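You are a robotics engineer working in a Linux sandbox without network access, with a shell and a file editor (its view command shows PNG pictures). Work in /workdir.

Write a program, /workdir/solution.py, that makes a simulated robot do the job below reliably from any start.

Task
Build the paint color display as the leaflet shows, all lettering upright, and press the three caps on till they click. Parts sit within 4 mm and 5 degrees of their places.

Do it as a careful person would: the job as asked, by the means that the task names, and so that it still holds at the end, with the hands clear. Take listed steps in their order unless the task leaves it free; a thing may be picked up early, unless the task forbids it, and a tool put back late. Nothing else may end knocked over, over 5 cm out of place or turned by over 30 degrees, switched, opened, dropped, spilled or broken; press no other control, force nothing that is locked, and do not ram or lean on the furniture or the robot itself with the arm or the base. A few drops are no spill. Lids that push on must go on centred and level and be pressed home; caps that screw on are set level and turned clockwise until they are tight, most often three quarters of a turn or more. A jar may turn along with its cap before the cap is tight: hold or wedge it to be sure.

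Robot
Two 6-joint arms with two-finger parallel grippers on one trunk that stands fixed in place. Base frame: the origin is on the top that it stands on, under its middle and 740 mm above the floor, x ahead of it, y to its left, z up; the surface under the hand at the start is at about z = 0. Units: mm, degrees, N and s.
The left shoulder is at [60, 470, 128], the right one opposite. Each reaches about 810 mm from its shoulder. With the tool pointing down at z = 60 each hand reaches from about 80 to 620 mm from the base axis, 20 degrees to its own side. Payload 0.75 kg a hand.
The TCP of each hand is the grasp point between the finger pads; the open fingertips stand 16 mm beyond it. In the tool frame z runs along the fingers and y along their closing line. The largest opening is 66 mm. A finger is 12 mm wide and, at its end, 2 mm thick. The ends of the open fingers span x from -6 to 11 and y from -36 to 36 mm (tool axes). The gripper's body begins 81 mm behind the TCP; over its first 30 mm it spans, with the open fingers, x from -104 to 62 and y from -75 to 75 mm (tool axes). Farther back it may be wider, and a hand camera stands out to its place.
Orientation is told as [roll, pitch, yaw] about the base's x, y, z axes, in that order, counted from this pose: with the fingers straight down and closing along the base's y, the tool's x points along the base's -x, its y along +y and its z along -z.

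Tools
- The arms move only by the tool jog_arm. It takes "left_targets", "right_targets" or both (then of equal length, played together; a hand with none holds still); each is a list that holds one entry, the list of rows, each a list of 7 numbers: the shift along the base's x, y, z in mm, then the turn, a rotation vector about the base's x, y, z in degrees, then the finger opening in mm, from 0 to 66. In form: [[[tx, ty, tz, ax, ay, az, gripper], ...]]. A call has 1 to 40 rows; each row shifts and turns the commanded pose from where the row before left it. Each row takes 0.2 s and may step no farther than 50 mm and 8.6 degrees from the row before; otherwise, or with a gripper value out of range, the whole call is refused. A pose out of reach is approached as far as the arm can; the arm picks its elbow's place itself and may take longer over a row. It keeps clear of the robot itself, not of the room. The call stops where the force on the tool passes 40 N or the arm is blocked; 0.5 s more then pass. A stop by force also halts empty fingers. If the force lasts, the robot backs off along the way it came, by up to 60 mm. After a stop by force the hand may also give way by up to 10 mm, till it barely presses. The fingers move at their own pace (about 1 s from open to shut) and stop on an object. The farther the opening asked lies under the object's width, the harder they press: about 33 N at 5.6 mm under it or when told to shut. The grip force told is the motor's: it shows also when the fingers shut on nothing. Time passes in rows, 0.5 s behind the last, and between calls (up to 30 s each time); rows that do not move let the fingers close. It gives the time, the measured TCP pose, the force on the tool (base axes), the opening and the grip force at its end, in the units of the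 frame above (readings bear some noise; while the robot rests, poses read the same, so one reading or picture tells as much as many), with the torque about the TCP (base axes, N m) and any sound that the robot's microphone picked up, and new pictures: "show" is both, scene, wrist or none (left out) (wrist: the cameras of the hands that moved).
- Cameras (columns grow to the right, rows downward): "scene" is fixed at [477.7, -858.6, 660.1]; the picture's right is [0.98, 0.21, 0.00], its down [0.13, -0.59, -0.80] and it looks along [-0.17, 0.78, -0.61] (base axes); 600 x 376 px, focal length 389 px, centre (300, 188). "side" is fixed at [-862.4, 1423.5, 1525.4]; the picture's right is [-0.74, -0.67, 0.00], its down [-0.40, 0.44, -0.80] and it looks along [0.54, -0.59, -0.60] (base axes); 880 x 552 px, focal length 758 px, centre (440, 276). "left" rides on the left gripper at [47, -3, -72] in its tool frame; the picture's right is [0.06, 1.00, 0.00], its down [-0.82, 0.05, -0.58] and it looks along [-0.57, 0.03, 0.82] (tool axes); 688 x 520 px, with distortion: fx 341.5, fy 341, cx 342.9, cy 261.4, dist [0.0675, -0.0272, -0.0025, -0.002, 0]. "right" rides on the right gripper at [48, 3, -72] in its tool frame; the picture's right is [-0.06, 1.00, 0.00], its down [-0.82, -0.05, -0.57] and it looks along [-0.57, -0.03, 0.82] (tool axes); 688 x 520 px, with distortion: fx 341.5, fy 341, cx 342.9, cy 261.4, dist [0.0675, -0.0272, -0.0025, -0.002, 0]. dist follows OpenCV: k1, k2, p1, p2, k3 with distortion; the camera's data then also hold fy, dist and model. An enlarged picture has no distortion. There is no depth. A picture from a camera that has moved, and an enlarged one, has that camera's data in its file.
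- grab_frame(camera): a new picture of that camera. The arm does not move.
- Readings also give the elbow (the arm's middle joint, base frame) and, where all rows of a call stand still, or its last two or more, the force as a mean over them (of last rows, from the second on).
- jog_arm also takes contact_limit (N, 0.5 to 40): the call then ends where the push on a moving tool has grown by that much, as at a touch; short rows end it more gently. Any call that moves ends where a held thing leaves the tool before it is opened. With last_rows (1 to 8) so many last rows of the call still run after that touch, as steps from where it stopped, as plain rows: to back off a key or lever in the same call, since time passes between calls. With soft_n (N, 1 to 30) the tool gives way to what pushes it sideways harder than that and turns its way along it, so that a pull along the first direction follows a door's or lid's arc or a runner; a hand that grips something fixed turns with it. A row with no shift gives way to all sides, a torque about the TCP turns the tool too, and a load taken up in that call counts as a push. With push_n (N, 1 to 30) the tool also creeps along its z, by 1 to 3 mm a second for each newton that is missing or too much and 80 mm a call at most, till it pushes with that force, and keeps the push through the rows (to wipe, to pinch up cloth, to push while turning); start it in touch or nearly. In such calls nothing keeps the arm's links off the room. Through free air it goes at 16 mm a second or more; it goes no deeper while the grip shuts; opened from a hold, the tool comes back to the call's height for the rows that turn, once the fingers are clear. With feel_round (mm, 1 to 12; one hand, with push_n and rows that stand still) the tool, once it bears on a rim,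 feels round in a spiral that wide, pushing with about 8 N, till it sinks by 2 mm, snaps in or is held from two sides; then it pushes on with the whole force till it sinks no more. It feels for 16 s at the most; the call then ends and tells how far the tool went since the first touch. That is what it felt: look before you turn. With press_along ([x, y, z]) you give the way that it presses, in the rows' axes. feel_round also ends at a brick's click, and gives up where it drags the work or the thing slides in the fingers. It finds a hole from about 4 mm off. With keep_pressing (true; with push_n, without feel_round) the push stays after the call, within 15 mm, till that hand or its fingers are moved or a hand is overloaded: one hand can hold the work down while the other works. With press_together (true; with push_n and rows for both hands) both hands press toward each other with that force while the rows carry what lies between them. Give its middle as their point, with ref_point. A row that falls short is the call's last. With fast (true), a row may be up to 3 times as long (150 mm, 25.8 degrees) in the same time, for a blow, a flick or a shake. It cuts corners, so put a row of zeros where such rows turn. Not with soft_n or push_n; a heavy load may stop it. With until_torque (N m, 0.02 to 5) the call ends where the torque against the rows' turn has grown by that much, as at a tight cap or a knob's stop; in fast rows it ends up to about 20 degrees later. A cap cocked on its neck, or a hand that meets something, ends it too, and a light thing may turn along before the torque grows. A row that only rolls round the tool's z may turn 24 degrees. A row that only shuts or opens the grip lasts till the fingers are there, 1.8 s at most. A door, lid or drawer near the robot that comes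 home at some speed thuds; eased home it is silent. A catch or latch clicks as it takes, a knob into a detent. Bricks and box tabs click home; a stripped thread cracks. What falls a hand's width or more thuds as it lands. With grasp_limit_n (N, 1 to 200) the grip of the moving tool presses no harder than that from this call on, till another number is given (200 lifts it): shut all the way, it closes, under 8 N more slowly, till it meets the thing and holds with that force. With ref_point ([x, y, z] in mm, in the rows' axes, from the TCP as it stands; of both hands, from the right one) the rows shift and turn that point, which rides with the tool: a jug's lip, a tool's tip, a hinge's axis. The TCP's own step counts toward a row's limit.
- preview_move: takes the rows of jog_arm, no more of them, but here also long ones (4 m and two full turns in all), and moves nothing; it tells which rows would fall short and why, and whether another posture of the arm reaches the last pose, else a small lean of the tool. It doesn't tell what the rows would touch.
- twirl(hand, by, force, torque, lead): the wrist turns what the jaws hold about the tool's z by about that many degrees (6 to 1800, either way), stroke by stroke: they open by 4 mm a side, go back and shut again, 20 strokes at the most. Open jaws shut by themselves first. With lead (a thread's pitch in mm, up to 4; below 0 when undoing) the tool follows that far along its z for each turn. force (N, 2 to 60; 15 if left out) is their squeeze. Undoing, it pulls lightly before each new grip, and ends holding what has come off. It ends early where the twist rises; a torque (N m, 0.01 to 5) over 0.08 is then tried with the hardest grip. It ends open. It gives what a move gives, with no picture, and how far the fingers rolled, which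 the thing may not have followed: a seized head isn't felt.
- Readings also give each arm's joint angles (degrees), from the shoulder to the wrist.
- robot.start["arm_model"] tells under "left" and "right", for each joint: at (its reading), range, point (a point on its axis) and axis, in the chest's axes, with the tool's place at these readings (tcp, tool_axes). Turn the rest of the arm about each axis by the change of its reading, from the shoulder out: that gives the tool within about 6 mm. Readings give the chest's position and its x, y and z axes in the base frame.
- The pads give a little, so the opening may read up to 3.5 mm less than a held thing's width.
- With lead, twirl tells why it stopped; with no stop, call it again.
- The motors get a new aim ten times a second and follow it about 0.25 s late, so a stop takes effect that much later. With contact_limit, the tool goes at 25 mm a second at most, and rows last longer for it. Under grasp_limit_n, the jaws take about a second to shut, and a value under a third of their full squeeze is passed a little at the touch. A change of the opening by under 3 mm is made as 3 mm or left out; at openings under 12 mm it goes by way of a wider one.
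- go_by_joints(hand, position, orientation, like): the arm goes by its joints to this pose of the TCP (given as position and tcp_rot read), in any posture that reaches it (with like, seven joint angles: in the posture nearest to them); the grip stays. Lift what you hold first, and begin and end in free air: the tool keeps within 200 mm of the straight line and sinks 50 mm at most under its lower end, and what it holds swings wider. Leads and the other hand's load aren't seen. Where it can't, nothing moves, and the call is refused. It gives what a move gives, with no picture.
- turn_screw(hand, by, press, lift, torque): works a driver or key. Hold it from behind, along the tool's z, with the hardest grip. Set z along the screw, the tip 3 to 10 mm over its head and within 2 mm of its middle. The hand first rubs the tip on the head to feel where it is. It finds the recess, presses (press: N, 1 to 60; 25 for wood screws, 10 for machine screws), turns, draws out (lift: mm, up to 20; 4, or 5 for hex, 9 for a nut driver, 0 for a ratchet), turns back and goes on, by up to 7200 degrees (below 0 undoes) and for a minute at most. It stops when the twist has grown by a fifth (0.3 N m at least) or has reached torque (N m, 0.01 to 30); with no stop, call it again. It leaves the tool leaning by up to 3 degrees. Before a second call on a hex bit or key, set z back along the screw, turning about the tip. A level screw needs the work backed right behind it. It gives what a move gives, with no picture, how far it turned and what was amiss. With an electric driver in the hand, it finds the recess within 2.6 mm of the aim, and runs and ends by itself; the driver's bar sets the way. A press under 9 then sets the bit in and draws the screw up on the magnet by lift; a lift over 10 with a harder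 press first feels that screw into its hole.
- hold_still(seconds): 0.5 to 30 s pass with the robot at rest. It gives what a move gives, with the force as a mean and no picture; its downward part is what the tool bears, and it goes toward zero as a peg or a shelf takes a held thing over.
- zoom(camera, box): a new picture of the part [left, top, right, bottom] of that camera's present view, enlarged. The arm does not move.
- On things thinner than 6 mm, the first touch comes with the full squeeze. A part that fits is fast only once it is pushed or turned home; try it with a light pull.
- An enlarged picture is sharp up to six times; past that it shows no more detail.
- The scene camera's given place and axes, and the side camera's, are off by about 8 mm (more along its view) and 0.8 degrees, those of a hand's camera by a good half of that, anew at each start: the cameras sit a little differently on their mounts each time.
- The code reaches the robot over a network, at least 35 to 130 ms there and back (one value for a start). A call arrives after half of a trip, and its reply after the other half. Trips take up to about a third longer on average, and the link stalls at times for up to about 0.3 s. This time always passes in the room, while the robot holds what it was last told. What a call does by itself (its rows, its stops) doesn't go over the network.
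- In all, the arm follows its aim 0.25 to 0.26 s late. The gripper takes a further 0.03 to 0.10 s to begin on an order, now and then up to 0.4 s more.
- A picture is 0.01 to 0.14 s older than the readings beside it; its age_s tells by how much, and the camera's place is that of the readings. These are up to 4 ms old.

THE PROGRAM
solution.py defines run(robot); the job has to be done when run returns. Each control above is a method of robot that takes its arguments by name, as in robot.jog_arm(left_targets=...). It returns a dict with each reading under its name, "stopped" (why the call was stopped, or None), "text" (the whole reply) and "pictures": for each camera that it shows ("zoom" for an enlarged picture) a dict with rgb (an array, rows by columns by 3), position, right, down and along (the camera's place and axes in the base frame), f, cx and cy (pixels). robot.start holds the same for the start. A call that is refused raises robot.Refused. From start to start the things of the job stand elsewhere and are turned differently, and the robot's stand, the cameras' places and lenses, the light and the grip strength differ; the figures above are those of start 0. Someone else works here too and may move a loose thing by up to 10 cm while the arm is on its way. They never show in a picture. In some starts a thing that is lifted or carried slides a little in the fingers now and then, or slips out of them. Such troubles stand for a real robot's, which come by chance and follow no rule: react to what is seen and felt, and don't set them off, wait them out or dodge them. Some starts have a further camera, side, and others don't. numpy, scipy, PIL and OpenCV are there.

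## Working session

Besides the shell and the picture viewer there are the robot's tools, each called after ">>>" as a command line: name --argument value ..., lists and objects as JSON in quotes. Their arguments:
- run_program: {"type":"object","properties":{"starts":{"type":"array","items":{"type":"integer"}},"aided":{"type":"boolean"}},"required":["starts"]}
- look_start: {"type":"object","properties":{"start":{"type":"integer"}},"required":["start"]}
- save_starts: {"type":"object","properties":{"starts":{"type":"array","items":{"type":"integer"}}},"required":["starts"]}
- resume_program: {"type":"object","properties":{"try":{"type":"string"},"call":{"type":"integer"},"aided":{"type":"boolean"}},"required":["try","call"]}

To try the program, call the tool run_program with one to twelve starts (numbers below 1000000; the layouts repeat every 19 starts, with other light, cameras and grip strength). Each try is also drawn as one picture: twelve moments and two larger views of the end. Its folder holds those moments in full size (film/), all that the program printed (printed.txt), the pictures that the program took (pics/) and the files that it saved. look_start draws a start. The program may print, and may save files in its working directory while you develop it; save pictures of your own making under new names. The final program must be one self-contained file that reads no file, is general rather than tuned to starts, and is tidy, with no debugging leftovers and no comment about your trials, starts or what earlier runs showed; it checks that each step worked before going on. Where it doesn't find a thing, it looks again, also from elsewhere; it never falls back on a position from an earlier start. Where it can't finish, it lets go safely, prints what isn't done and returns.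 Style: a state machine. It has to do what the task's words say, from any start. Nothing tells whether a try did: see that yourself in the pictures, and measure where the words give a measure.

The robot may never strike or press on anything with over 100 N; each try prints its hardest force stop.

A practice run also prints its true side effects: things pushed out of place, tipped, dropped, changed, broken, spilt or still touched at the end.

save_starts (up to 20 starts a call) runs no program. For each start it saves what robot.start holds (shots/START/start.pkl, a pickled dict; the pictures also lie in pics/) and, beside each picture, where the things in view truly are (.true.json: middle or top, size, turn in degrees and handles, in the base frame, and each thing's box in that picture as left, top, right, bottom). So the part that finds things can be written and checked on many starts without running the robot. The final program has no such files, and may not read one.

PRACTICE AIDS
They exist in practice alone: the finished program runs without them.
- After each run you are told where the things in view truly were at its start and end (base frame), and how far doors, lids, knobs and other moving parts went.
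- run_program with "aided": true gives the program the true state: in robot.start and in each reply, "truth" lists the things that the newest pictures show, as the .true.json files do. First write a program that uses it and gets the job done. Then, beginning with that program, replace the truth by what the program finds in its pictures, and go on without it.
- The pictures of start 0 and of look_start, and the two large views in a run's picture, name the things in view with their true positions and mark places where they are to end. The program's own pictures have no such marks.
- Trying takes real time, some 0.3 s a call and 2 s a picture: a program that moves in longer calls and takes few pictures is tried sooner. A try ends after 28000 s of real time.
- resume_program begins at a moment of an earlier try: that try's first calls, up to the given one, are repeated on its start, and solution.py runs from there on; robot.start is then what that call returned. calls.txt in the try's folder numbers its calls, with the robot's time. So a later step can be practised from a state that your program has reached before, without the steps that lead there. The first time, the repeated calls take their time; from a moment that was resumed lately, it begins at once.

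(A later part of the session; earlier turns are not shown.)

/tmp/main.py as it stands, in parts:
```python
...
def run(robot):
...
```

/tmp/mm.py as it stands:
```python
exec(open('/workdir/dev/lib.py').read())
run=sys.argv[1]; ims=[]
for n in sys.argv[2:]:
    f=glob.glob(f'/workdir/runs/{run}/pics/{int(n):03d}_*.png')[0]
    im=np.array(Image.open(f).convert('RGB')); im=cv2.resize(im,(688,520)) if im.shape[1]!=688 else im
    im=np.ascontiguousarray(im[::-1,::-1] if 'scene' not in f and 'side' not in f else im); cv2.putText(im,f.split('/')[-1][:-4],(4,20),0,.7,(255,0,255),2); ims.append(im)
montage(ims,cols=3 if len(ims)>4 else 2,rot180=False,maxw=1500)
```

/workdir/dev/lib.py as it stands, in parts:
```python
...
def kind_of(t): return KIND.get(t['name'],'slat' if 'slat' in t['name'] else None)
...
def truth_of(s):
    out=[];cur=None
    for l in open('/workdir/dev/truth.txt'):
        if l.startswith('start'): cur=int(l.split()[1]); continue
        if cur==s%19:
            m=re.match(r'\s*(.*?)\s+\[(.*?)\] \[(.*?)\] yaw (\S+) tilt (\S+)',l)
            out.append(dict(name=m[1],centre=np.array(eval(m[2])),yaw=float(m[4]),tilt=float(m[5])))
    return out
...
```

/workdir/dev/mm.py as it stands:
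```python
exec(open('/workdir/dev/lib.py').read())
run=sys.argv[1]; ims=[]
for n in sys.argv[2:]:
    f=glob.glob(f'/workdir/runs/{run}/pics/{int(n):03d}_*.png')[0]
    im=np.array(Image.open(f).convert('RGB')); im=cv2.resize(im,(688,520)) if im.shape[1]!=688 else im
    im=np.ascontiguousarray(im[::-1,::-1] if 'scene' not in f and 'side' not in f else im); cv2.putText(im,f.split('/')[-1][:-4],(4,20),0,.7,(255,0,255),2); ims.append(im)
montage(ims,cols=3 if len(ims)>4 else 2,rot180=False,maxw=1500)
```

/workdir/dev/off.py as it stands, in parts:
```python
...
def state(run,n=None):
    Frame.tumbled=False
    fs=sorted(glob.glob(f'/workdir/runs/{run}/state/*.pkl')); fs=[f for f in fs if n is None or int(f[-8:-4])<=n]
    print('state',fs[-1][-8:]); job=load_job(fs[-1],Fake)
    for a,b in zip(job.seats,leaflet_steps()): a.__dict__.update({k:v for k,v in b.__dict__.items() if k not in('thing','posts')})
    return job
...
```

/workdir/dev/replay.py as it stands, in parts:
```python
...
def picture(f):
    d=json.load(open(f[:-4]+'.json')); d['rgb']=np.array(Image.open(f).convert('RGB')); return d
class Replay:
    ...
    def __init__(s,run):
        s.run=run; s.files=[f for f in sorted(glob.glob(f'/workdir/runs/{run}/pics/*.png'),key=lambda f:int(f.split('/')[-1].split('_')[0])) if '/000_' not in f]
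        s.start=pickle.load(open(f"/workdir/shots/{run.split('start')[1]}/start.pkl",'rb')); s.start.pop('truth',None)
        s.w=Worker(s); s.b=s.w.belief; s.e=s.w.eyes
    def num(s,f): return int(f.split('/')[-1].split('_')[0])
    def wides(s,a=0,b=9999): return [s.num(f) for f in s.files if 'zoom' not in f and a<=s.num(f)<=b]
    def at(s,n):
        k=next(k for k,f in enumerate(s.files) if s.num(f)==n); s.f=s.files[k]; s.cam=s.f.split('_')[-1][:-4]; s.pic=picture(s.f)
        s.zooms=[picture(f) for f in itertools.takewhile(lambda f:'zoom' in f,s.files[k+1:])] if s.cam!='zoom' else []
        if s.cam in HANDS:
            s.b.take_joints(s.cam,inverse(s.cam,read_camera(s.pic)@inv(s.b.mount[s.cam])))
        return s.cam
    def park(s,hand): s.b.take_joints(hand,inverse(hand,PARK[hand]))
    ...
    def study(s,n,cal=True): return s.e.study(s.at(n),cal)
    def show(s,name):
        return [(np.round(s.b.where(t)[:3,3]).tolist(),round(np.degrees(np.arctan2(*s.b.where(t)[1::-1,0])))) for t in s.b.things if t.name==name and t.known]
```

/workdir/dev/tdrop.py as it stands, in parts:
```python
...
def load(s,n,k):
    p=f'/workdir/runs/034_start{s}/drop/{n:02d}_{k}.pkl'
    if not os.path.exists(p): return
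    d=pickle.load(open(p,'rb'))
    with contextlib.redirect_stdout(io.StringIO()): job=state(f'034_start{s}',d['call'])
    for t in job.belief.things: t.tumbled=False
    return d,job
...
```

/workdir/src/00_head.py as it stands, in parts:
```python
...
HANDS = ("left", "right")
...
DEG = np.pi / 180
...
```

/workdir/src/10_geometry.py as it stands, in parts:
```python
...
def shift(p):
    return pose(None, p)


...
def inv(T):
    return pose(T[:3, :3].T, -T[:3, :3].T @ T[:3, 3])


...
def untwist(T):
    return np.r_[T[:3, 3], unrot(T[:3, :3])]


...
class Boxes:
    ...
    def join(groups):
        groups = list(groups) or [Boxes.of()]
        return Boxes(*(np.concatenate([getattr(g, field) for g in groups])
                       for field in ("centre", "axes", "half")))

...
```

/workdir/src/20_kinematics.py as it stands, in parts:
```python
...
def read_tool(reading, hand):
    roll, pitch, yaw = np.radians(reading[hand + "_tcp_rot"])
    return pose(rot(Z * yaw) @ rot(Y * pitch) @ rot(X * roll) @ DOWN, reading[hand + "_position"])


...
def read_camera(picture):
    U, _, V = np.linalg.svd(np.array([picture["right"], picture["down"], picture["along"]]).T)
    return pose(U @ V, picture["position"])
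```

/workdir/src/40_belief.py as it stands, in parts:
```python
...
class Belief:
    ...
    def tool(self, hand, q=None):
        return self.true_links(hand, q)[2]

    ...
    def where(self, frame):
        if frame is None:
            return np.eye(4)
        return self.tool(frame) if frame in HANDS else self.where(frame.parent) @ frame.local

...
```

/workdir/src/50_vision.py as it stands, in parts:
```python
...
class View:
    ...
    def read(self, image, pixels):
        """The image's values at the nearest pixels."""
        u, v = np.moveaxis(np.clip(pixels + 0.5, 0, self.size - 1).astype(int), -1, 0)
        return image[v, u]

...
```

View /tmp/m.png

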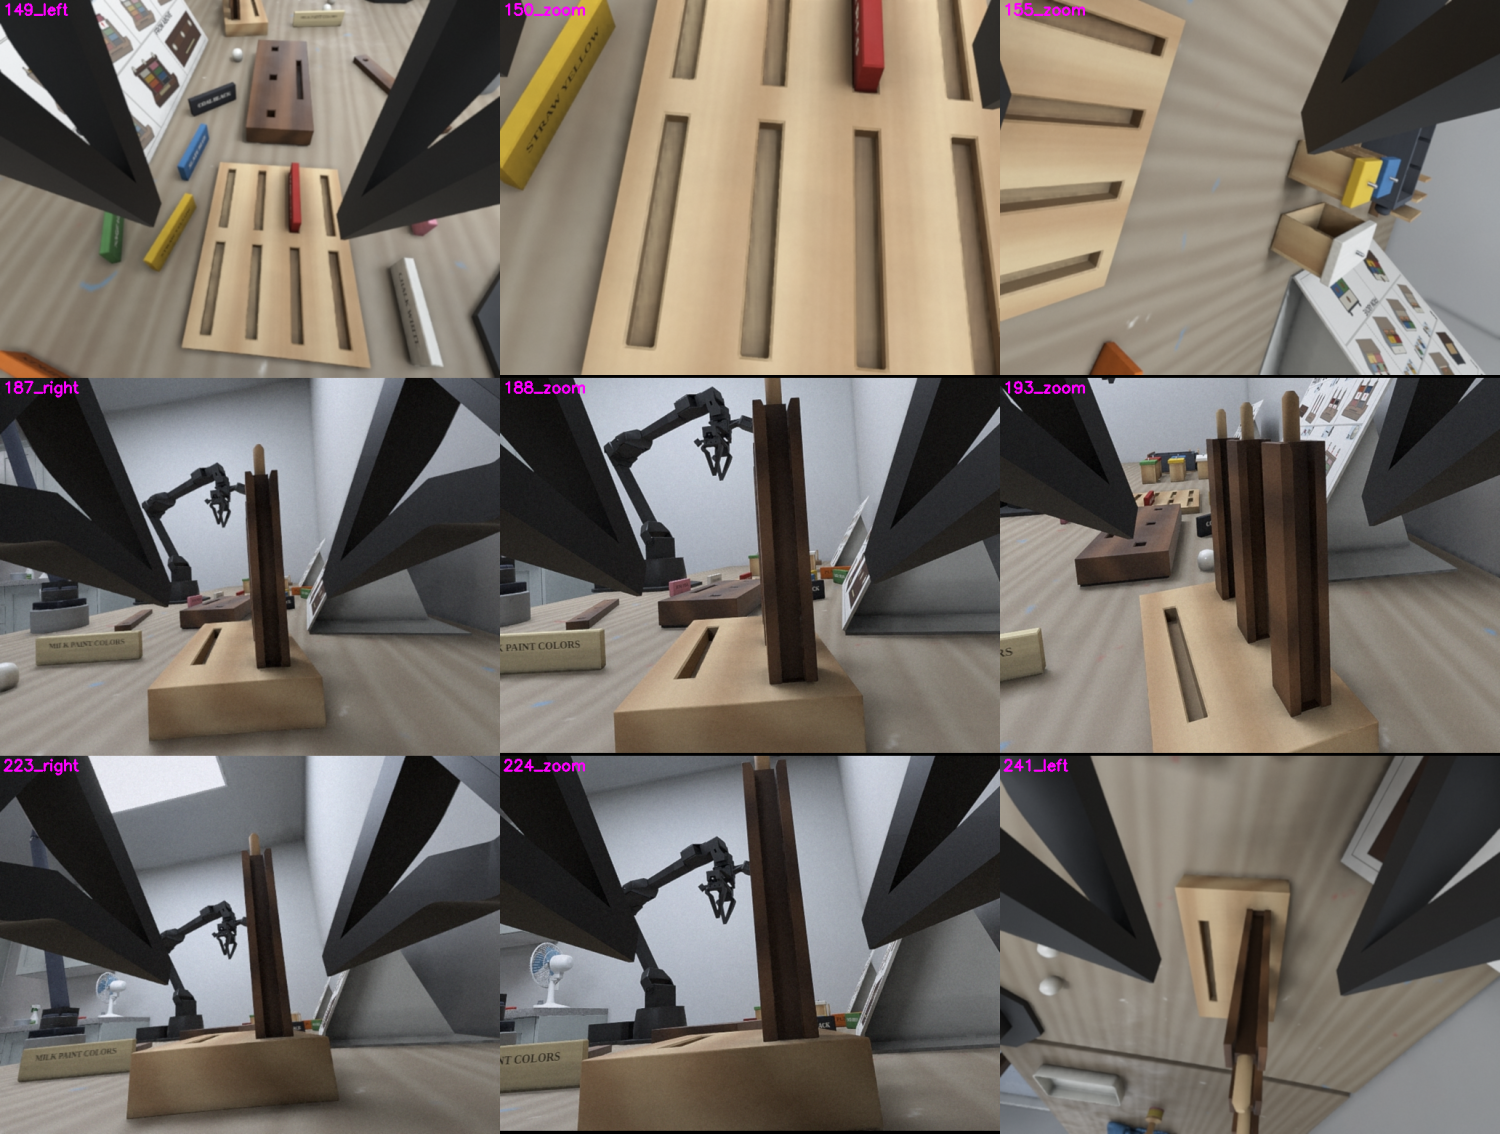

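```bash
cd /workdir; awk '$1>=425 && $1<=520 {printf "%s:%s:%s ", $1, $2, substr($4,1,4)}' runs/049_start494012/calls.txt; echo; ls runs/049_start494012/pics | grep png | awk -F_ '$1>=470 && $1<=600' | tr '\n' ' '
```

```text
425:855.9:jog_ 426:857.2:jog_ 427:858.4:jog_ 428:859.7:jog_ 429:860.9:jog_ 430:862.2:jog_ 431:862.3:zoom 432:866.6:jog_ 433:867.8:jog_ 434:869.1:jog_ 435:871.3:jog_ 436:871.4:zoom 437:881.5:jog_ 438:882.3:jog_ 439:883.5:jog_ 440:892.4:jog_ 441:893.6:jog_ 442:893.8:grab 443:894.3:zoom 444:896.1:jog_ 445:899.5:jog_ 446:900.8:jog_ 447:902.0:jog_ 448:903.5:jog_ 449:906.5:jog_ 450:912.3:jog_ 451:913.5:jog_ 452:913.7:zoom 453:920.0:jog_ 454:921.2:jog_ 455:922.6:jog_ 456:922.8:zoom 457:923.1:grab 458:936.5:jog_ 459:938.8:jog_ 460:940.0:jog_ 461:940.2:zoom 462:940.5:grab 463:951.7:jog_ 464:958.5:jog_ 465:959.8:jog_ 466:959.9:zoom 467:960.2:grab 468:961.1:zoom 469:965.6:jog_ 470:966.9:jog_ 471:967.0:zoom 472:967.3:grab 473:969.8:jog_ 474:971.1:jog_ 475:972.3:jog_ 476:972.4:zoom 477:973.9:jog_ 478:975.1:jog_ 479:975.2:zoom 480:980.1:jog_ 481:981.4:jog_ 482:982.8:jog_ 483:985.3:jog_ 484:985.4:zoom 485:988.2:jog_ 486:989.4:jog_ 487:989.6:zoom 488:993.9:jog_ 489:995.1:jog_ 490:995.3:zoom 491:1005.8:jog_ 492:1012.3:jog_ 493:1013.5:jog_ 494:1015.0:jog_ 495:1015.1:zoom 496:1015.4:zoom 497:1015.7:zoom 498:1016.0:zoom 499:1016.3:zoom 500:1016.7:zoom 501:1021.0:jog_ 502:1022.2:jog_ 503:1022.4:zoom 504:1026.7:jog_ 505:1028.0:jog_ 506:1028.1:zoom 507:1030.4:jog_ 508:1031.7:jog_ 509:1031.8:zoom 510:1032.1:zoom 511:1032.4:zoom 512:1032.7:zoom 513:1033.0:zoom 514:1043.7:jog_ 515:1044.9:jog_ 516:1045.1:grab 517:1046.9:zoom 518:1051.7:jog_ 519:1053.0:jog_ 520:1053.1:grab 
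472_zoom.png 480_zoom.png 486_zoom.png 492_right.png 493_zoom.png 503_zoom.png 507_zoom.png 508_left.png 512_zoom.png 513_left.png 517_zoom.png 518_left.png 519_zoom.png 523_zoom.png 524_left.png 528_zoom.png 531_zoom.png 536_zoom.png 539_zoom.png 542_zoom.png 548_zoom.png 549_zoom.png 550_zoom.png 551_zoom.png 552_zoom.png 553_zoom.png 556_zoom.png 559_zoom.png 562_zoom.png 563_zoom.png 564_zoom.png 565_zoom.png 566_zoom.png 569_right.png 570_zoom.png 573_left.png 576_right.png 577_zoom.png 581_left.png 582_zoom.png 588_scene.png 589_side.png 590_zoom.png 591_zoom.png 598_right.png 599_zoom.png 
```

```bash
cd /workdir; python dev/mm.py 049_start494012 503 507 517 523 531 536 542 559 577
```

```text
(no output)
```

View /tmp/m.png

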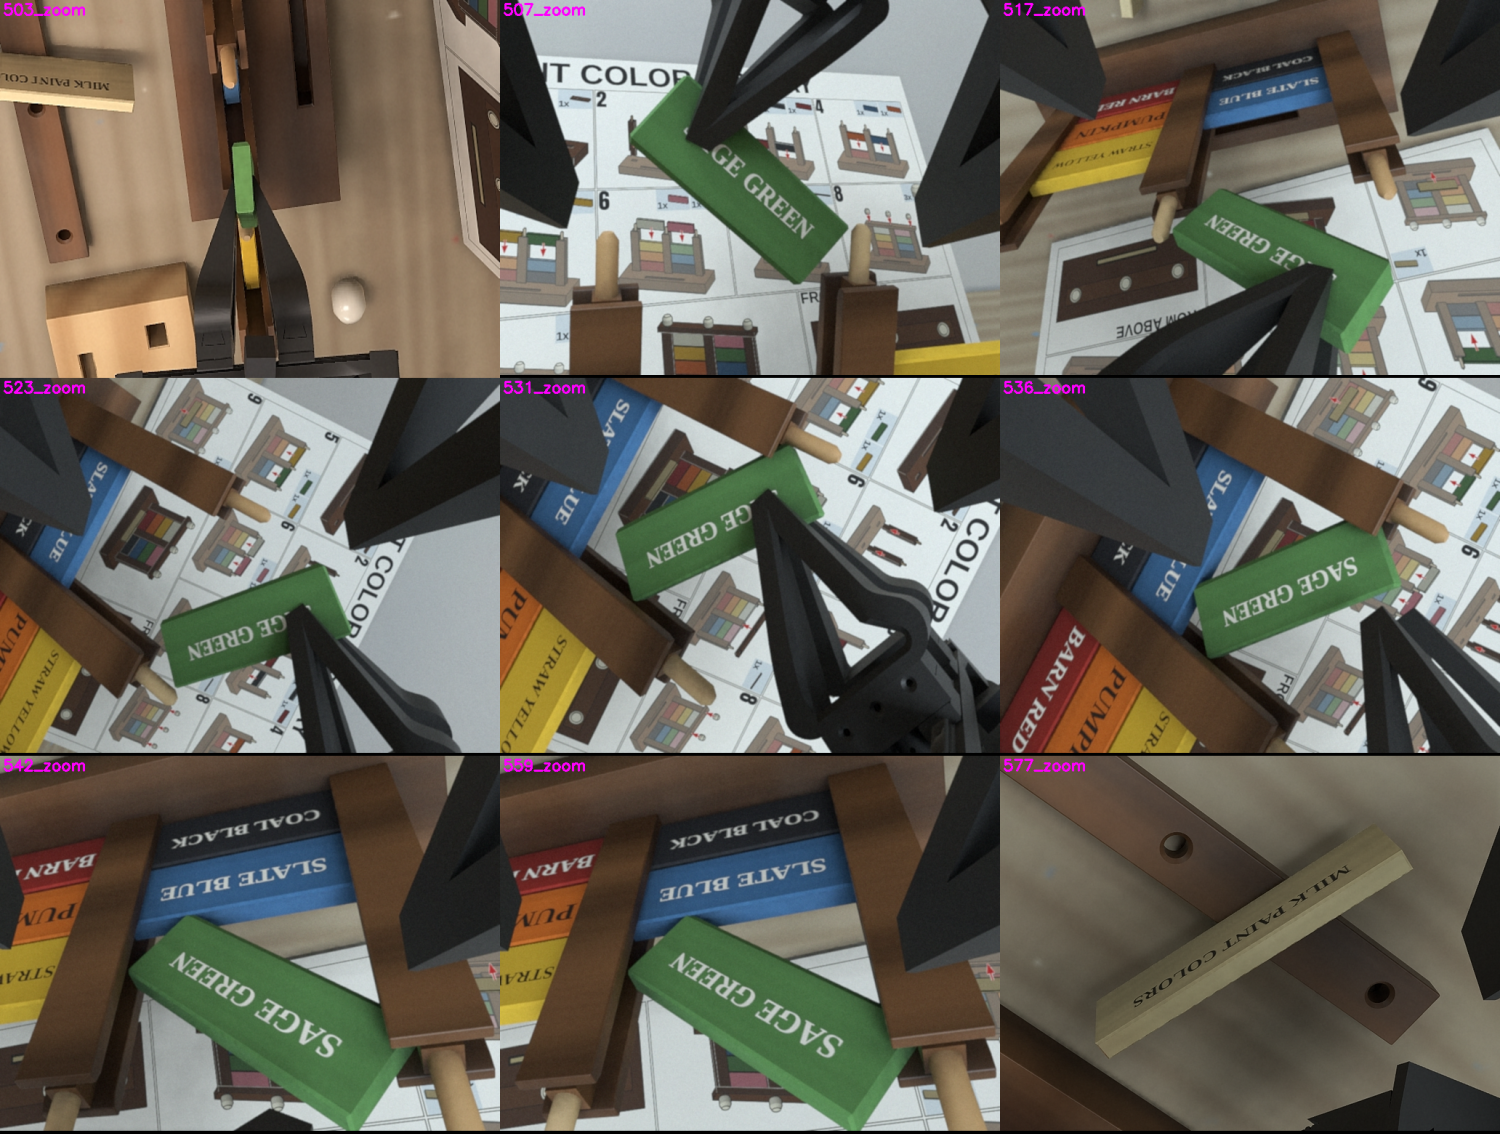

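```bash
cd /workdir; cat > /tmp/r3.py <<'E'
exec(open('/workdir/dev/replay.py').read())
exec(open('/workdir/dev/off.py').read())
R=Replay('049_start532014'); job=state('050_start532014',196); b=job.belief
for n in (103,127,187,223):
    cam=R.at(n); T=b.tool(cam,R.b.joints[cam]); print(n,cam,(T@shift([2.5,0,78]))[:3,3],T[:3,:3].T.round(2).tolist())
job=state('050_start532014',85); b=job.belief
print([(t.name,b.where(t)[:3,3].round()) for t in b.things if t.kind in('post','holder')])
print(b.error['right'][0]/DEG,b.error['left'][0]/DEG)
E
python /tmp/r3.py; python dev/mm.py 049_start532014 23 28 33 42 46 53 65 97 98
```

```text
state 0196.pkl
103 right [ 446.1  -287.8   127.39] [[-0.1, 0.53, 0.84], [0.98, 0.22, -0.02], [-0.19, 0.82, -0.54]]
127 right [ 449.9  -296.98  137.22] [[-0.1, 0.52, 0.85], [0.98, 0.22, -0.02], [-0.19, 0.82, -0.53]]
187 right [ 478.08 -329.43   49.75] [[0.09, -0.53, -0.85], [-0.98, -0.2, 0.02], [-0.17, 0.83, -0.53]]
223 right [ 475.73 -314.83   42.13] [[0.04, -0.29, -0.96], [-0.98, -0.22, 0.03], [-0.21, 0.93, -0.29]]
state 0085.pkl
[('holder', array([ 453., -250.,   14.])), ('post', array([ 466., -181.,   93.])), ('post', array([ 478., -246.,   93.])), ('post', array([ 489., -311.,   93.]))]
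[ 1.17 -0.6  -0.42 -3.65  0.81 -0.85] [-0.64 -0.09 -0.01  0.91 -0.48  2.46]
```

View /tmp/m.png

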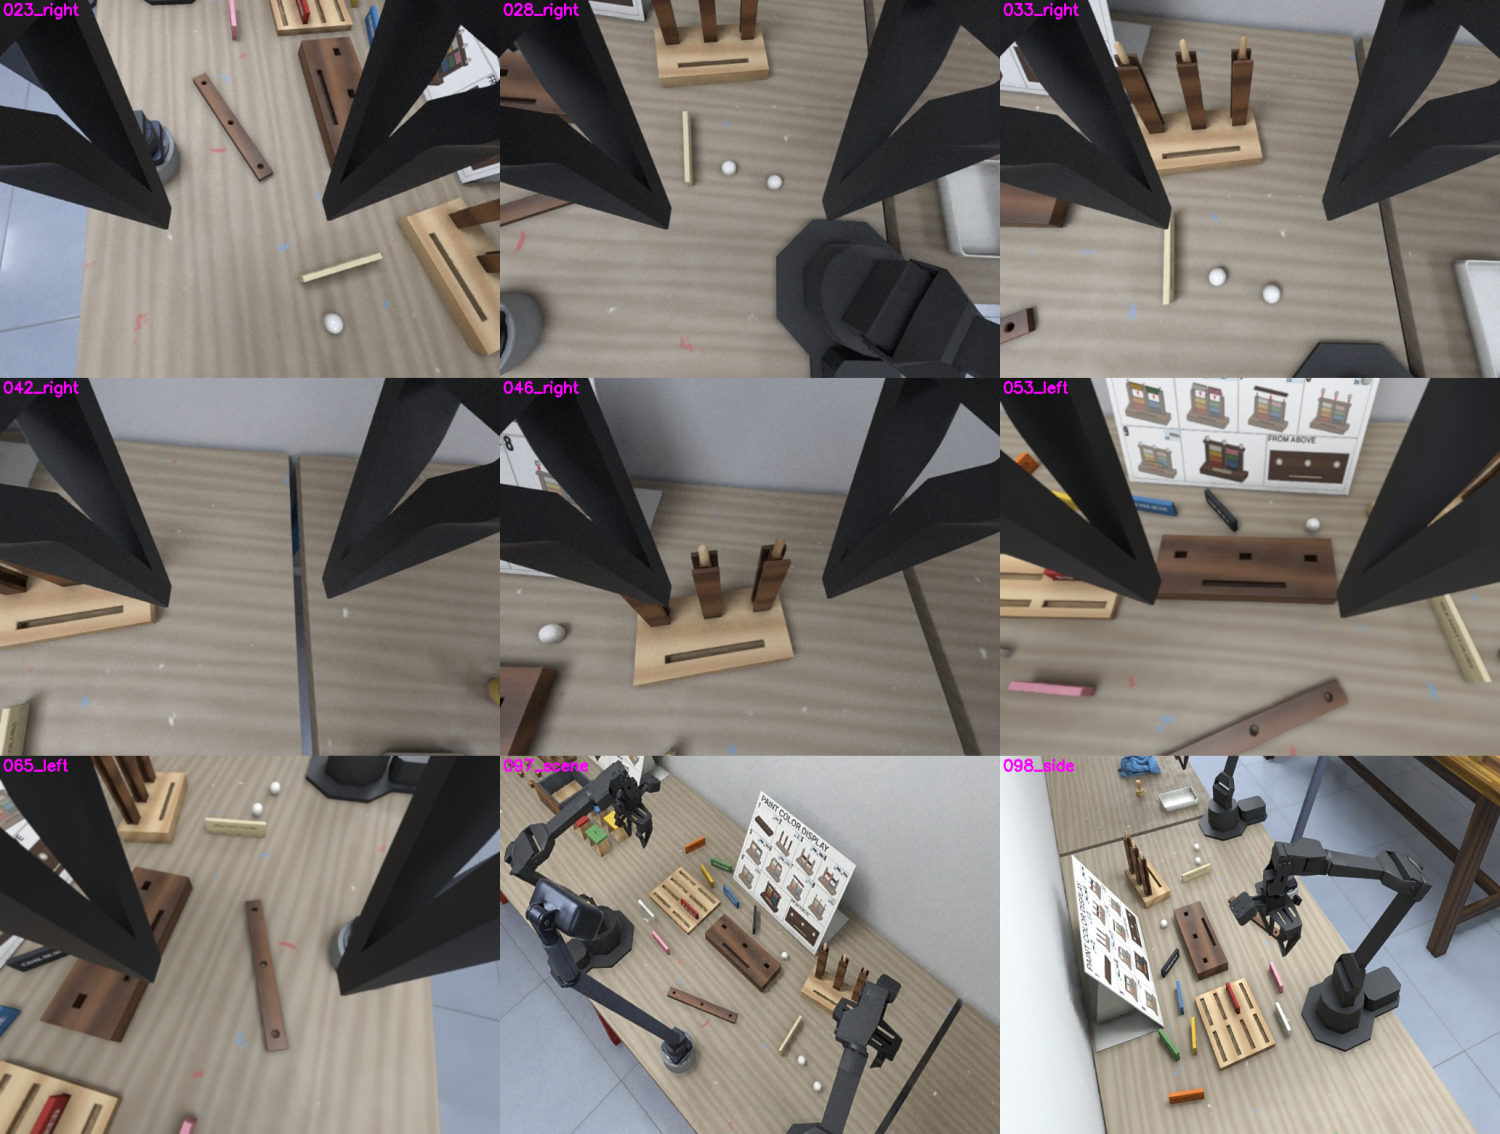

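```bash
cd /workdir; nproc; free -g | head -2; cat src/70_space*; head -20 dev/truth.txt; ls runs | wc -l; du -sh runs; df -h /workdir | tail -1
```

```text
2
               total        used        free      shared  buff/cache   available
Mem:               3           0           3           0           0           3
# ---------------------------------------------------------------------------- free space

HAZE = Boxes.of((0, 720, -640, 640, 0, 185), (560, 720, -640, 640, 0, 280))


def wall(belief):
    """The wall stands right behind the leaflet."""
    leaflet = next(thing for thing in belief.things if thing.kind == "leaflet")
    x = apply(leaflet.local, [(-336, 174, 0), (84, 174, 0)])[:, 0].max() if leaflet.known else 635.0
    return Boxes.of((x, 1000, -1200, 1200, 0, 900))


class Space:
    """What one arm must keep clear of, with the thing that it holds.

    Until the table has been surveyed, the gripper stays above all that may stand on it.
    """

    def __init__(self, belief, hand, without=(), other_arm=True, more=()):
        self.belief, self.hand = belief, hand
        held = [thing for thing in belief.things if thing.parent == hand]
        self.load = Boxes.join(thing.shape.boxes.at(thing.local) for thing in held if thing not in without)
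        self.solids = Boxes.join([belief.thing_boxes([*held, *without]), MAST, ARM_FEET, TABLE, wall(belief), *more]
                                 + ([belief.arm_boxes(OTHER[hand]).grown(4)] if other_arm else []))
        self.haze = Boxes.of() if belief.surveyed else HAZE

    def clearance(self, q, opening, finger_bonus=0.0):
        upper, fore, tool = self.belief.true_links(self.hand, q)[:3]
        upper, palm = UPPER_BOX.at(upper), Boxes.join([PALM, self.load]).at(tool)
        fingers = finger_boxes(opening).at(tool)
        return min(Boxes.join([upper, FORE_BOX.at(fore), palm]).gap(self.solids), foot_room(self.hand, tool),
                   fingers.gap(self.solids) + finger_bonus,
                   Boxes.join([palm, fingers]).gap(Boxes.join([upper, self.haze])))

    def cost(self, T, opening):
        """How awkward a pose of the tool is to work in; infinite if it is barred."""
        q = self.belief.joints_for(self.hand, T)
        if strain(q) == np.inf:
            return np.inf
        clearance = self.clearance(q, opening, finger_bonus=5.0)
        return np.inf if clearance < 4.5 else strain(q) + 1.5 * (max(13 - clearance, 0) / 8) ** 2

    def _free(self, a, b, opening, margins, grace):
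        """Whether the straight way in the joints is clear; the margin grows away from its ends."""
        length = abs(b - a) @ [550, 550, 450, 220, 250, 120] + 1e-6
        way = 0.0
        while way < length:
            margin = min(margins[0], margins[1] + 0.1 * max(way - grace, 0),
                         margins[2] + 0.1 * max(length - way - grace, 0))
            spare = self.clearance(a + (b - a) * way / length, opening) - margin
            if spare < 0:
                return False
            way += max(spare + 0.7 * margin, 6.0)
        return True

    def _way_out(self, q, opening):
        """Joint readings that lead up and out of a tight place, found by small random steps."""
        belief, rng, trail, room = self.belief, np.random.default_rng(0), [], self.clearance(q, opening)
        while room < 25 and len(trail) < 30:
            T, best = belief.tool(self.hand, q), (-np.inf, q, room)
            for step, spin in zip(rng.normal([0, 0, 3], 5, (30, 3)), rng.normal(0, 2 * DEG, (30, 3))):
                there = belief.joints_for(self.hand, shift(step) @ T @ turn(spin))
                if joint_room(there) > min(joint_room(q), 0):
                    gained = self.clearance(there, opening)
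                    if gained > min(room - 0.3, 12):
                        best = max(best, (gained + 0.25 * step[2], there, gained), key=lambda entry: entry[0])
            _, q, room = best
            trail.append(q)
        return trail

    def route(self, goal, opening, thorough=True):
        """Corners of a clear way to the goal's joint readings: A* over ever more sampled poses."""
        belief, hand, rng = self.belief, self.hand, np.random.default_rng(0)
        start = belief.joints[hand]
        nodes = [start, goal]
        for q, back, up in itertools.product((start, goal), (0, 35, 70), (0, 30, 70, 150)):
            nodes.append(belief.joints_for(hand, shift(Z * up) @ belief.tool(hand, q) @ shift(Z * -back)))
        nodes += [q - np.eye(6)[1] * lift * DEG for q in (start, goal) for lift in (8, 20)]
        stages = ((12, 16, 25, 1.5), (60, 15, 90, 1.5), (80, 12, 90, 2.5), (160, 9, 200, 4.0))
        for extra, widest, grace, leeway in stages[:4 if thorough else 2]:
            for share in rng.uniform(-0.1, 1.1, extra):
                nodes.append(start + share * (goal - start) + rng.normal([0, -20, 0, 0, 0, 0], 22) * DEG)
            for q in (start, goal) * (extra // 6):
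                nodes.append(belief.joints_for(hand, shift(rng.normal([0, 0, 25], 35)) @ belief.tool(hand, q)))
            nodes = nodes[:2] + [q for q in nodes[2:] if joint_room(q) > 0 and self.clearance(q, opening) > 10]
            if leeway > 2:
                nodes += self._way_out(start, opening) + self._way_out(goal, opening)
            margins = [self.clearance(q, opening) - leeway for q in nodes]
            queue, closed = [(0.0, 0.0, [0])], set()
            while queue:
                _, cost, path = heapq.heappop(queue)
                last = path[-1]
                if last in closed or last and not self._free(nodes[path[-2]], nodes[last], opening,
                                                             (widest, margins[path[-2]], margins[last]), grace):
                    continue
                if last == 1:
                    return [nodes[k] for k in path[1:]]
                closed.add(last)
                for k in set(range(len(nodes))) - closed:
                    way = cost + 0.15 + np.linalg.norm(nodes[k] - nodes[last])
                    heapq.heappush(queue, (way + np.linalg.norm(nodes[k] - goal), way, path + [k]))
        raise Setback(f"no clear way for the {hand} arm")
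start 0 ['left', 'right', 'scene', 'side']
   black sample slat      [459.0, 426.0, 16.0] [88.0, 10.0, 32.0] yaw -176.0 tilt 0 
   blue sample slat       [376.0, 216.0, 22.0] [88.0, 10.0, 32.0] yaw -90.0 tilt 0 
   china post cap         [111.0, 0.0, 12.0] [23.0, 23.0, 23.0] yaw 74.0 tilt 0 
   china post cap         [316.0, -253.0, 12.0] [23.0, 23.0, 23.0] yaw -147.0 tilt 0 
   display plinth         [399.0, -45.0, 17.0] [270.0, 100.0, 34.0] yaw -80.0 tilt 0 
   green sample slat      [163.0, 343.0, 16.0] [88.0, 10.0, 32.0] yaw 54.0 tilt 0 
   grooved post           [456.0, -427.0, 93.0] [24.0, 22.0, 176.0] yaw -97.0 tilt 0 
   grooved post           [464.0, -361.0, 93.0] [24.0, 22.0, 176.0] yaw -97.0 tilt 0 
   grooved post           [471.0, -296.0, 93.0] [24.0, 22.0, 176.0] yaw -97.0 tilt 0 
   orange sample slat     [182.0, 173.0, 16.0] [88.0, 10.0, 32.0] yaw -126.0 tilt 0 
   pink sample slat       [534.0, 303.0, 16.0] [88.0, 10.0, 32.0] yaw -18.0 tilt 0 
   red sample slat        [84.0, 204.0, 16.0] [88.0, 10.0, 32.0] yaw -2.0 tilt 0 
   title sign             [535.0, -391.0, 16.0] [120.0, 8.0, 32.0] yaw 105.0 tilt 0 
   top rail               [233.0, -18.0, 6.0] [240.0, 28.0, 12.0] yaw 78.0 tilt 0 
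   white sample slat      [254.0, 347.0, 16.0] [88.0, 10.0, 32.0] yaw 79.0 tilt 0 
   yellow sample slat     [414.0, 137.0, 16.0] [88.0, 10.0, 32.0] yaw -165.0 tilt 0 
start 1 ['left', 'right', 'scene', 'side']
   black sample slat      [268.0, 426.0, 16.0] [88.0, 10.0, 32.0] yaw 162.0 tilt 0 
   blue sample slat       [172.0, 80.0, 16.0] [88.0, 10.0, 32.0] yaw -48.0 tilt 0 
152
6.8G	runs
/dev/vda        252G  8.5G   73G  11% /
```

```bash
cd /workdir; ls shots | tr '\n' ' '; ls runs | tr '\n' ' '; cat > /tmp/r4.py <<'E'
exec(open('/workdir/dev/replay.py').read())
for s in (0,1,2,5,532014,494012):
    st=pickle.load(open(f'/workdir/shots/{s}/start.pkl','rb'))
    print(s,[untwist(inv(read_tool(st,h))@read_camera(st['pictures'][h])).round(3) for h in HANDS][1],st['pictures']['right']['f'])
E
python /tmp/r4.py
```

```text
0 1 10 11 12 13 14 15 16 17 18 2 3 4 494012 5 532014 6 7 8 9 002_start1 003_start0 004_start0 005_start0 005_start19 005_start38 006_start0 007_start3 008_start1 008_start104 008_start12 008_start13 008_start15 008_start16 008_start218 008_start5 008_start6 008_start8 009_start4 010_start4 011_start4 012_start4 013_start4 014_start12 014_start9 015_start10 015_start12 016_start4 017_start4 018_start18 019_start18 020_start18 021_start18 022_start18 023_start18 024_start12 024_start15 024_start16 024_start5 025_start24 025_start31 025_start34 025_start35 026_start34 027_start43 027_start44 027_start45 027_start50 027_start51 027_start54 028_start43 028_start45 028_start50 028_start51 029_start51 030_start51 031_start44 031_start50 032_start44 032_start50 033_start43 033_start44 033_start50 033_start57 033_start58 033_start59 033_start60 033_start61 034_start62 034_start65 034_start66 035_start54 035_start65 036_start54 037_start27 037_start28 037_start29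 037_start30 037_start33 037_start53 038_start84 038_start85 038_start86 038_start87 038_start90 038_start91 038_start92 038_start93 038_start94 039_start0 040_start35 040_start53 040_start91 040_start92 041_start103 041_start110 041_start111 041_start112 041_start114 041_start115 041_start116 041_start117 041_start118 042_start114011 042_start133012 042_start152013 042_start171014 042_start19005 042_start38006 042_start57007 042_start76009 042_start95010 043_start119 043_start120 043_start122 043_start126 043_start127 043_start129 043_start132 043_start133 044_start129 045_start127 046_start119 047_start152 047_start153 047_start154 047_start155 047_start156 047_start160 047_start167 047_start168 048_start190000 048_start209001 048_start228002 048_start247003 048_start266004 048_start285008 048_start304015 048_start323016 048_start342017 048_start361018 049_start380005 049_start399006 049_start418007 049_start437009 049_start456010 049_start475011 049_start494012 049_start513013 049_start532014 050_start494012 050_start532014 0 [ 46.9    1.83 -71.2   -0.47  -0.5    1.57] 341.5
1 [ 48.2    2.35 -71.29  -0.47  -0.5    1.57] 341.5
2 [ 46.79   2.38 -71.42  -0.47  -0.5    1.57] 341.5
5 [ 46.98   3.13 -71.47  -0.47  -0.5    1.57] 341.5
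532014 [ 47.12   2.23 -71.42  -0.47  -0.5    1.57] 341.5
494012 [ 47.     2.43 -71.39  -0.47  -0.5    1.58] 341.5
```

```bash
cd /workdir; python - <<'E'
s=open('dev/replay.py').read()
s=s.replace("""        s.start=pickle.load(open(f"/workdir/shots/{run.split('start')[1]}/start.pkl",'rb')); s.start.pop('truth',None)
""","""        s.n=int(run.split('start')[1]); own=os.path.exists(f'/workdir/shots/{s.n}')
        s.start=pickle.load(open(f"/workdir/shots/{s.n if own else s.n%19}/start.pkl",'rb')); s.start.pop('truth',None)
        if not own:
            P={f.split('_')[-1][:-4]:picture(f) for f in glob.glob(f'/workdir/runs/{run}/pics/000_*.png')}
            for h in HANDS: P[h]={**s.start['pictures'][h],'rgb':P[h]['rgb']}
            s.start['pictures']={k:P[k] for k in('scene','side','left','right') if k in P}
""")
s+='''
_rng0=np.random.default_rng; SEED=[0]
np.random.default_rng=lambda k=0:_rng0(k+SEED[0])
def survey(run,seed=0,log=None):
    SEED[0]=seed; R=Replay(run); R.park('left'); fixed=False; last=None
    for n in R.wides():
        cam=[f for f in R.files if R.num(f)==n][0].split('_')[-1][:-4]
        if cam in HANDS and fixed or cam==last and fixed: break
        if cam!=last and last in HANDS: R.park(last)
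        fixed|=cam not in HANDS; last=cam
        sc,un=R.study(n)
        if log: log(R,n,un)
    return R
def judge(R):
    T=truth_of(R.n); bad=[]; errs=[]
    for t in T:
        k=kind_of(t); c=[x for x in R.b.things if x.kind==k and (k!='slat' or x.name==t['name'].split()[0]) and x.known]
        if not c: bad.append('?'+t['name'].split()[0]); continue
        x=min(c,key=lambda x:np.linalg.norm(R.b.where(x)[:3,3]-t['centre'])); W=R.b.where(x); e=np.linalg.norm(W[:3,3]-t['centre']); errs.append(e)
        yaw=(np.degrees(np.arctan2(W[1,0],W[0,0]))-t['yaw']+180)%360-180
        if e>25 or k=='plinth' and abs(yaw)>10: bad.append(f"{x.name}:{e:.0f}mm{'/%.0f'%yaw if k=='plinth' else ''}{'u' if x in R.e.unread else ''}")
    return f"med {np.median(errs):.0f} {' '.join(bad)}"
'''
open('dev/replay.py','w').write(s)
E
cat > /tmp/r5.py <<'E'
exec(open('/workdir/dev/replay.py').read())
for seed in range(int(sys.argv[1]),int(sys.argv[2])):
    R=survey('049_start532014',seed); print(seed,judge(R),{t.name:round(v) for t,v in R.e.fronts.items()},R.show('holder'),(R.b.error['right'][0]/DEG).round(1),flush=True)
E
export OMP_NUM_THREADS=1 OPENBLAS_NUM_THREADS=1; python /tmp/r5.py 0 10 & python /tmp/r5.py 10 20; wait
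```

```text
10 med 2  {'plinth': 164, 'holder': 267} [([455.0, -249.0, 14.0], -79)] [ 1.2  0.1 -0.3 -4.2  0.6 -1. ]
0 med 5  {'plinth': 164, 'holder': 254} [([454.0, -252.0, 14.0], -80)] [ 0.8  0.2 -0.9 -3.3  1.1 -0.8]
1 med 2  {'plinth': 164, 'holder': 244} [([455.0, -249.0, 14.0], -79)] [ 1.2  0.1 -0.3 -4.2  0.6 -1. ]
11 med 2  {'plinth': 164, 'holder': 268} [([455.0, -249.0, 14.0], -79)] [ 1.2  0.1 -0.3 -4.2  0.6 -1. ]
2 med 2  {'plinth': 165, 'holder': 264} [([455.0, -249.0, 14.0], -79)] [ 1.2  0.1 -0.3 -4.2  0.6 -1. ]
12 med 3  {'plinth': 164, 'holder': 268} [([455.0, -249.0, 14.0], -79)] [ 1.2  0.1 -0.3 -4.2  0.6 -1. ]
3 med 2  {'plinth': 163, 'holder': 258} [([454.0, -249.0, 14.0], -79)] [ 1.3 -0.  -0.3 -3.8  0.6 -0.9]
13 med 2  {'plinth': 165, 'holder': 274} [([455.0, -249.0, 14.0], -79)] [ 1.2  0.1 -0.3 -4.2  0.6 -1. ]
4 med 3  {'plinth': 151, 'holder': 257} [([455.0, -250.0, 14.0], -79)] [ 1.1 -0.  -0.4 -3.8  0.7 -1. ]
14 med 2  {'plinth': 164, 'holder': 268} [([455.0, -249.0, 14.0], -79)] [ 1.2  0.1 -0.3 -4.2  0.6 -1. ]
5 med 2  {'plinth': 164, 'holder': 266} [([455.0, -249.0, 14.0], -79)] [ 1.2  0.1 -0.3 -4.2  0.6 -1. ]
15 med 2  {'plinth': 164, 'holder': 266} [([455.0, -249.0, 14.0], -79)] [ 1.2  0.1 -0.3 -4.2  0.6 -1. ]
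6 med 11  {'plinth': 103, 'holder': 190} [([433.0, -253.0, 14.0], -81)] [-0.5  0.9 -1.6 -0.6 -0.2  0.1]
16 med 2  {'plinth': 165, 'holder': 268} [([455.0, -249.0, 14.0], -79)] [ 1.2  0.1 -0.3 -4.2  0.6 -1. ]
7 med 2  {'plinth': 164, 'holder': 265} [([455.0, -249.0, 14.0], -79)] [ 1.2  0.1 -0.3 -4.2  0.6 -1. ]
17 med 2  {'plinth': 165, 'holder': 265} [([455.0, -249.0, 14.0], -79)] [ 1.2  0.1 -0.3 -4.2  0.6 -1. ]
8 med 2  {'plinth': 165, 'holder': 244} [([455.0, -249.0, 14.0], -79)] [ 1.2  0.2 -0.4 -4.2  0.6 -1. ]
18 med 2  {'plinth': 164, 'holder': 267} [([455.0, -249.0, 14.0], -79)] [ 1.2  0.1 -0.3 -4.2  0.6 -1. ]
19 med 2  {'plinth': 164, 'holder': 267} [([455.0, -249.0, 14.0], -79)] [ 1.2  0.1 -0.3 -4.2  0.6 -1. ]
9 med 9 sign:55mm {'plinth': 136, 'holder': 140} [([440.0, -253.0, 14.0], -80)] [ 0.   1.9 -2.4 -2.  -0.7  2.5]
```

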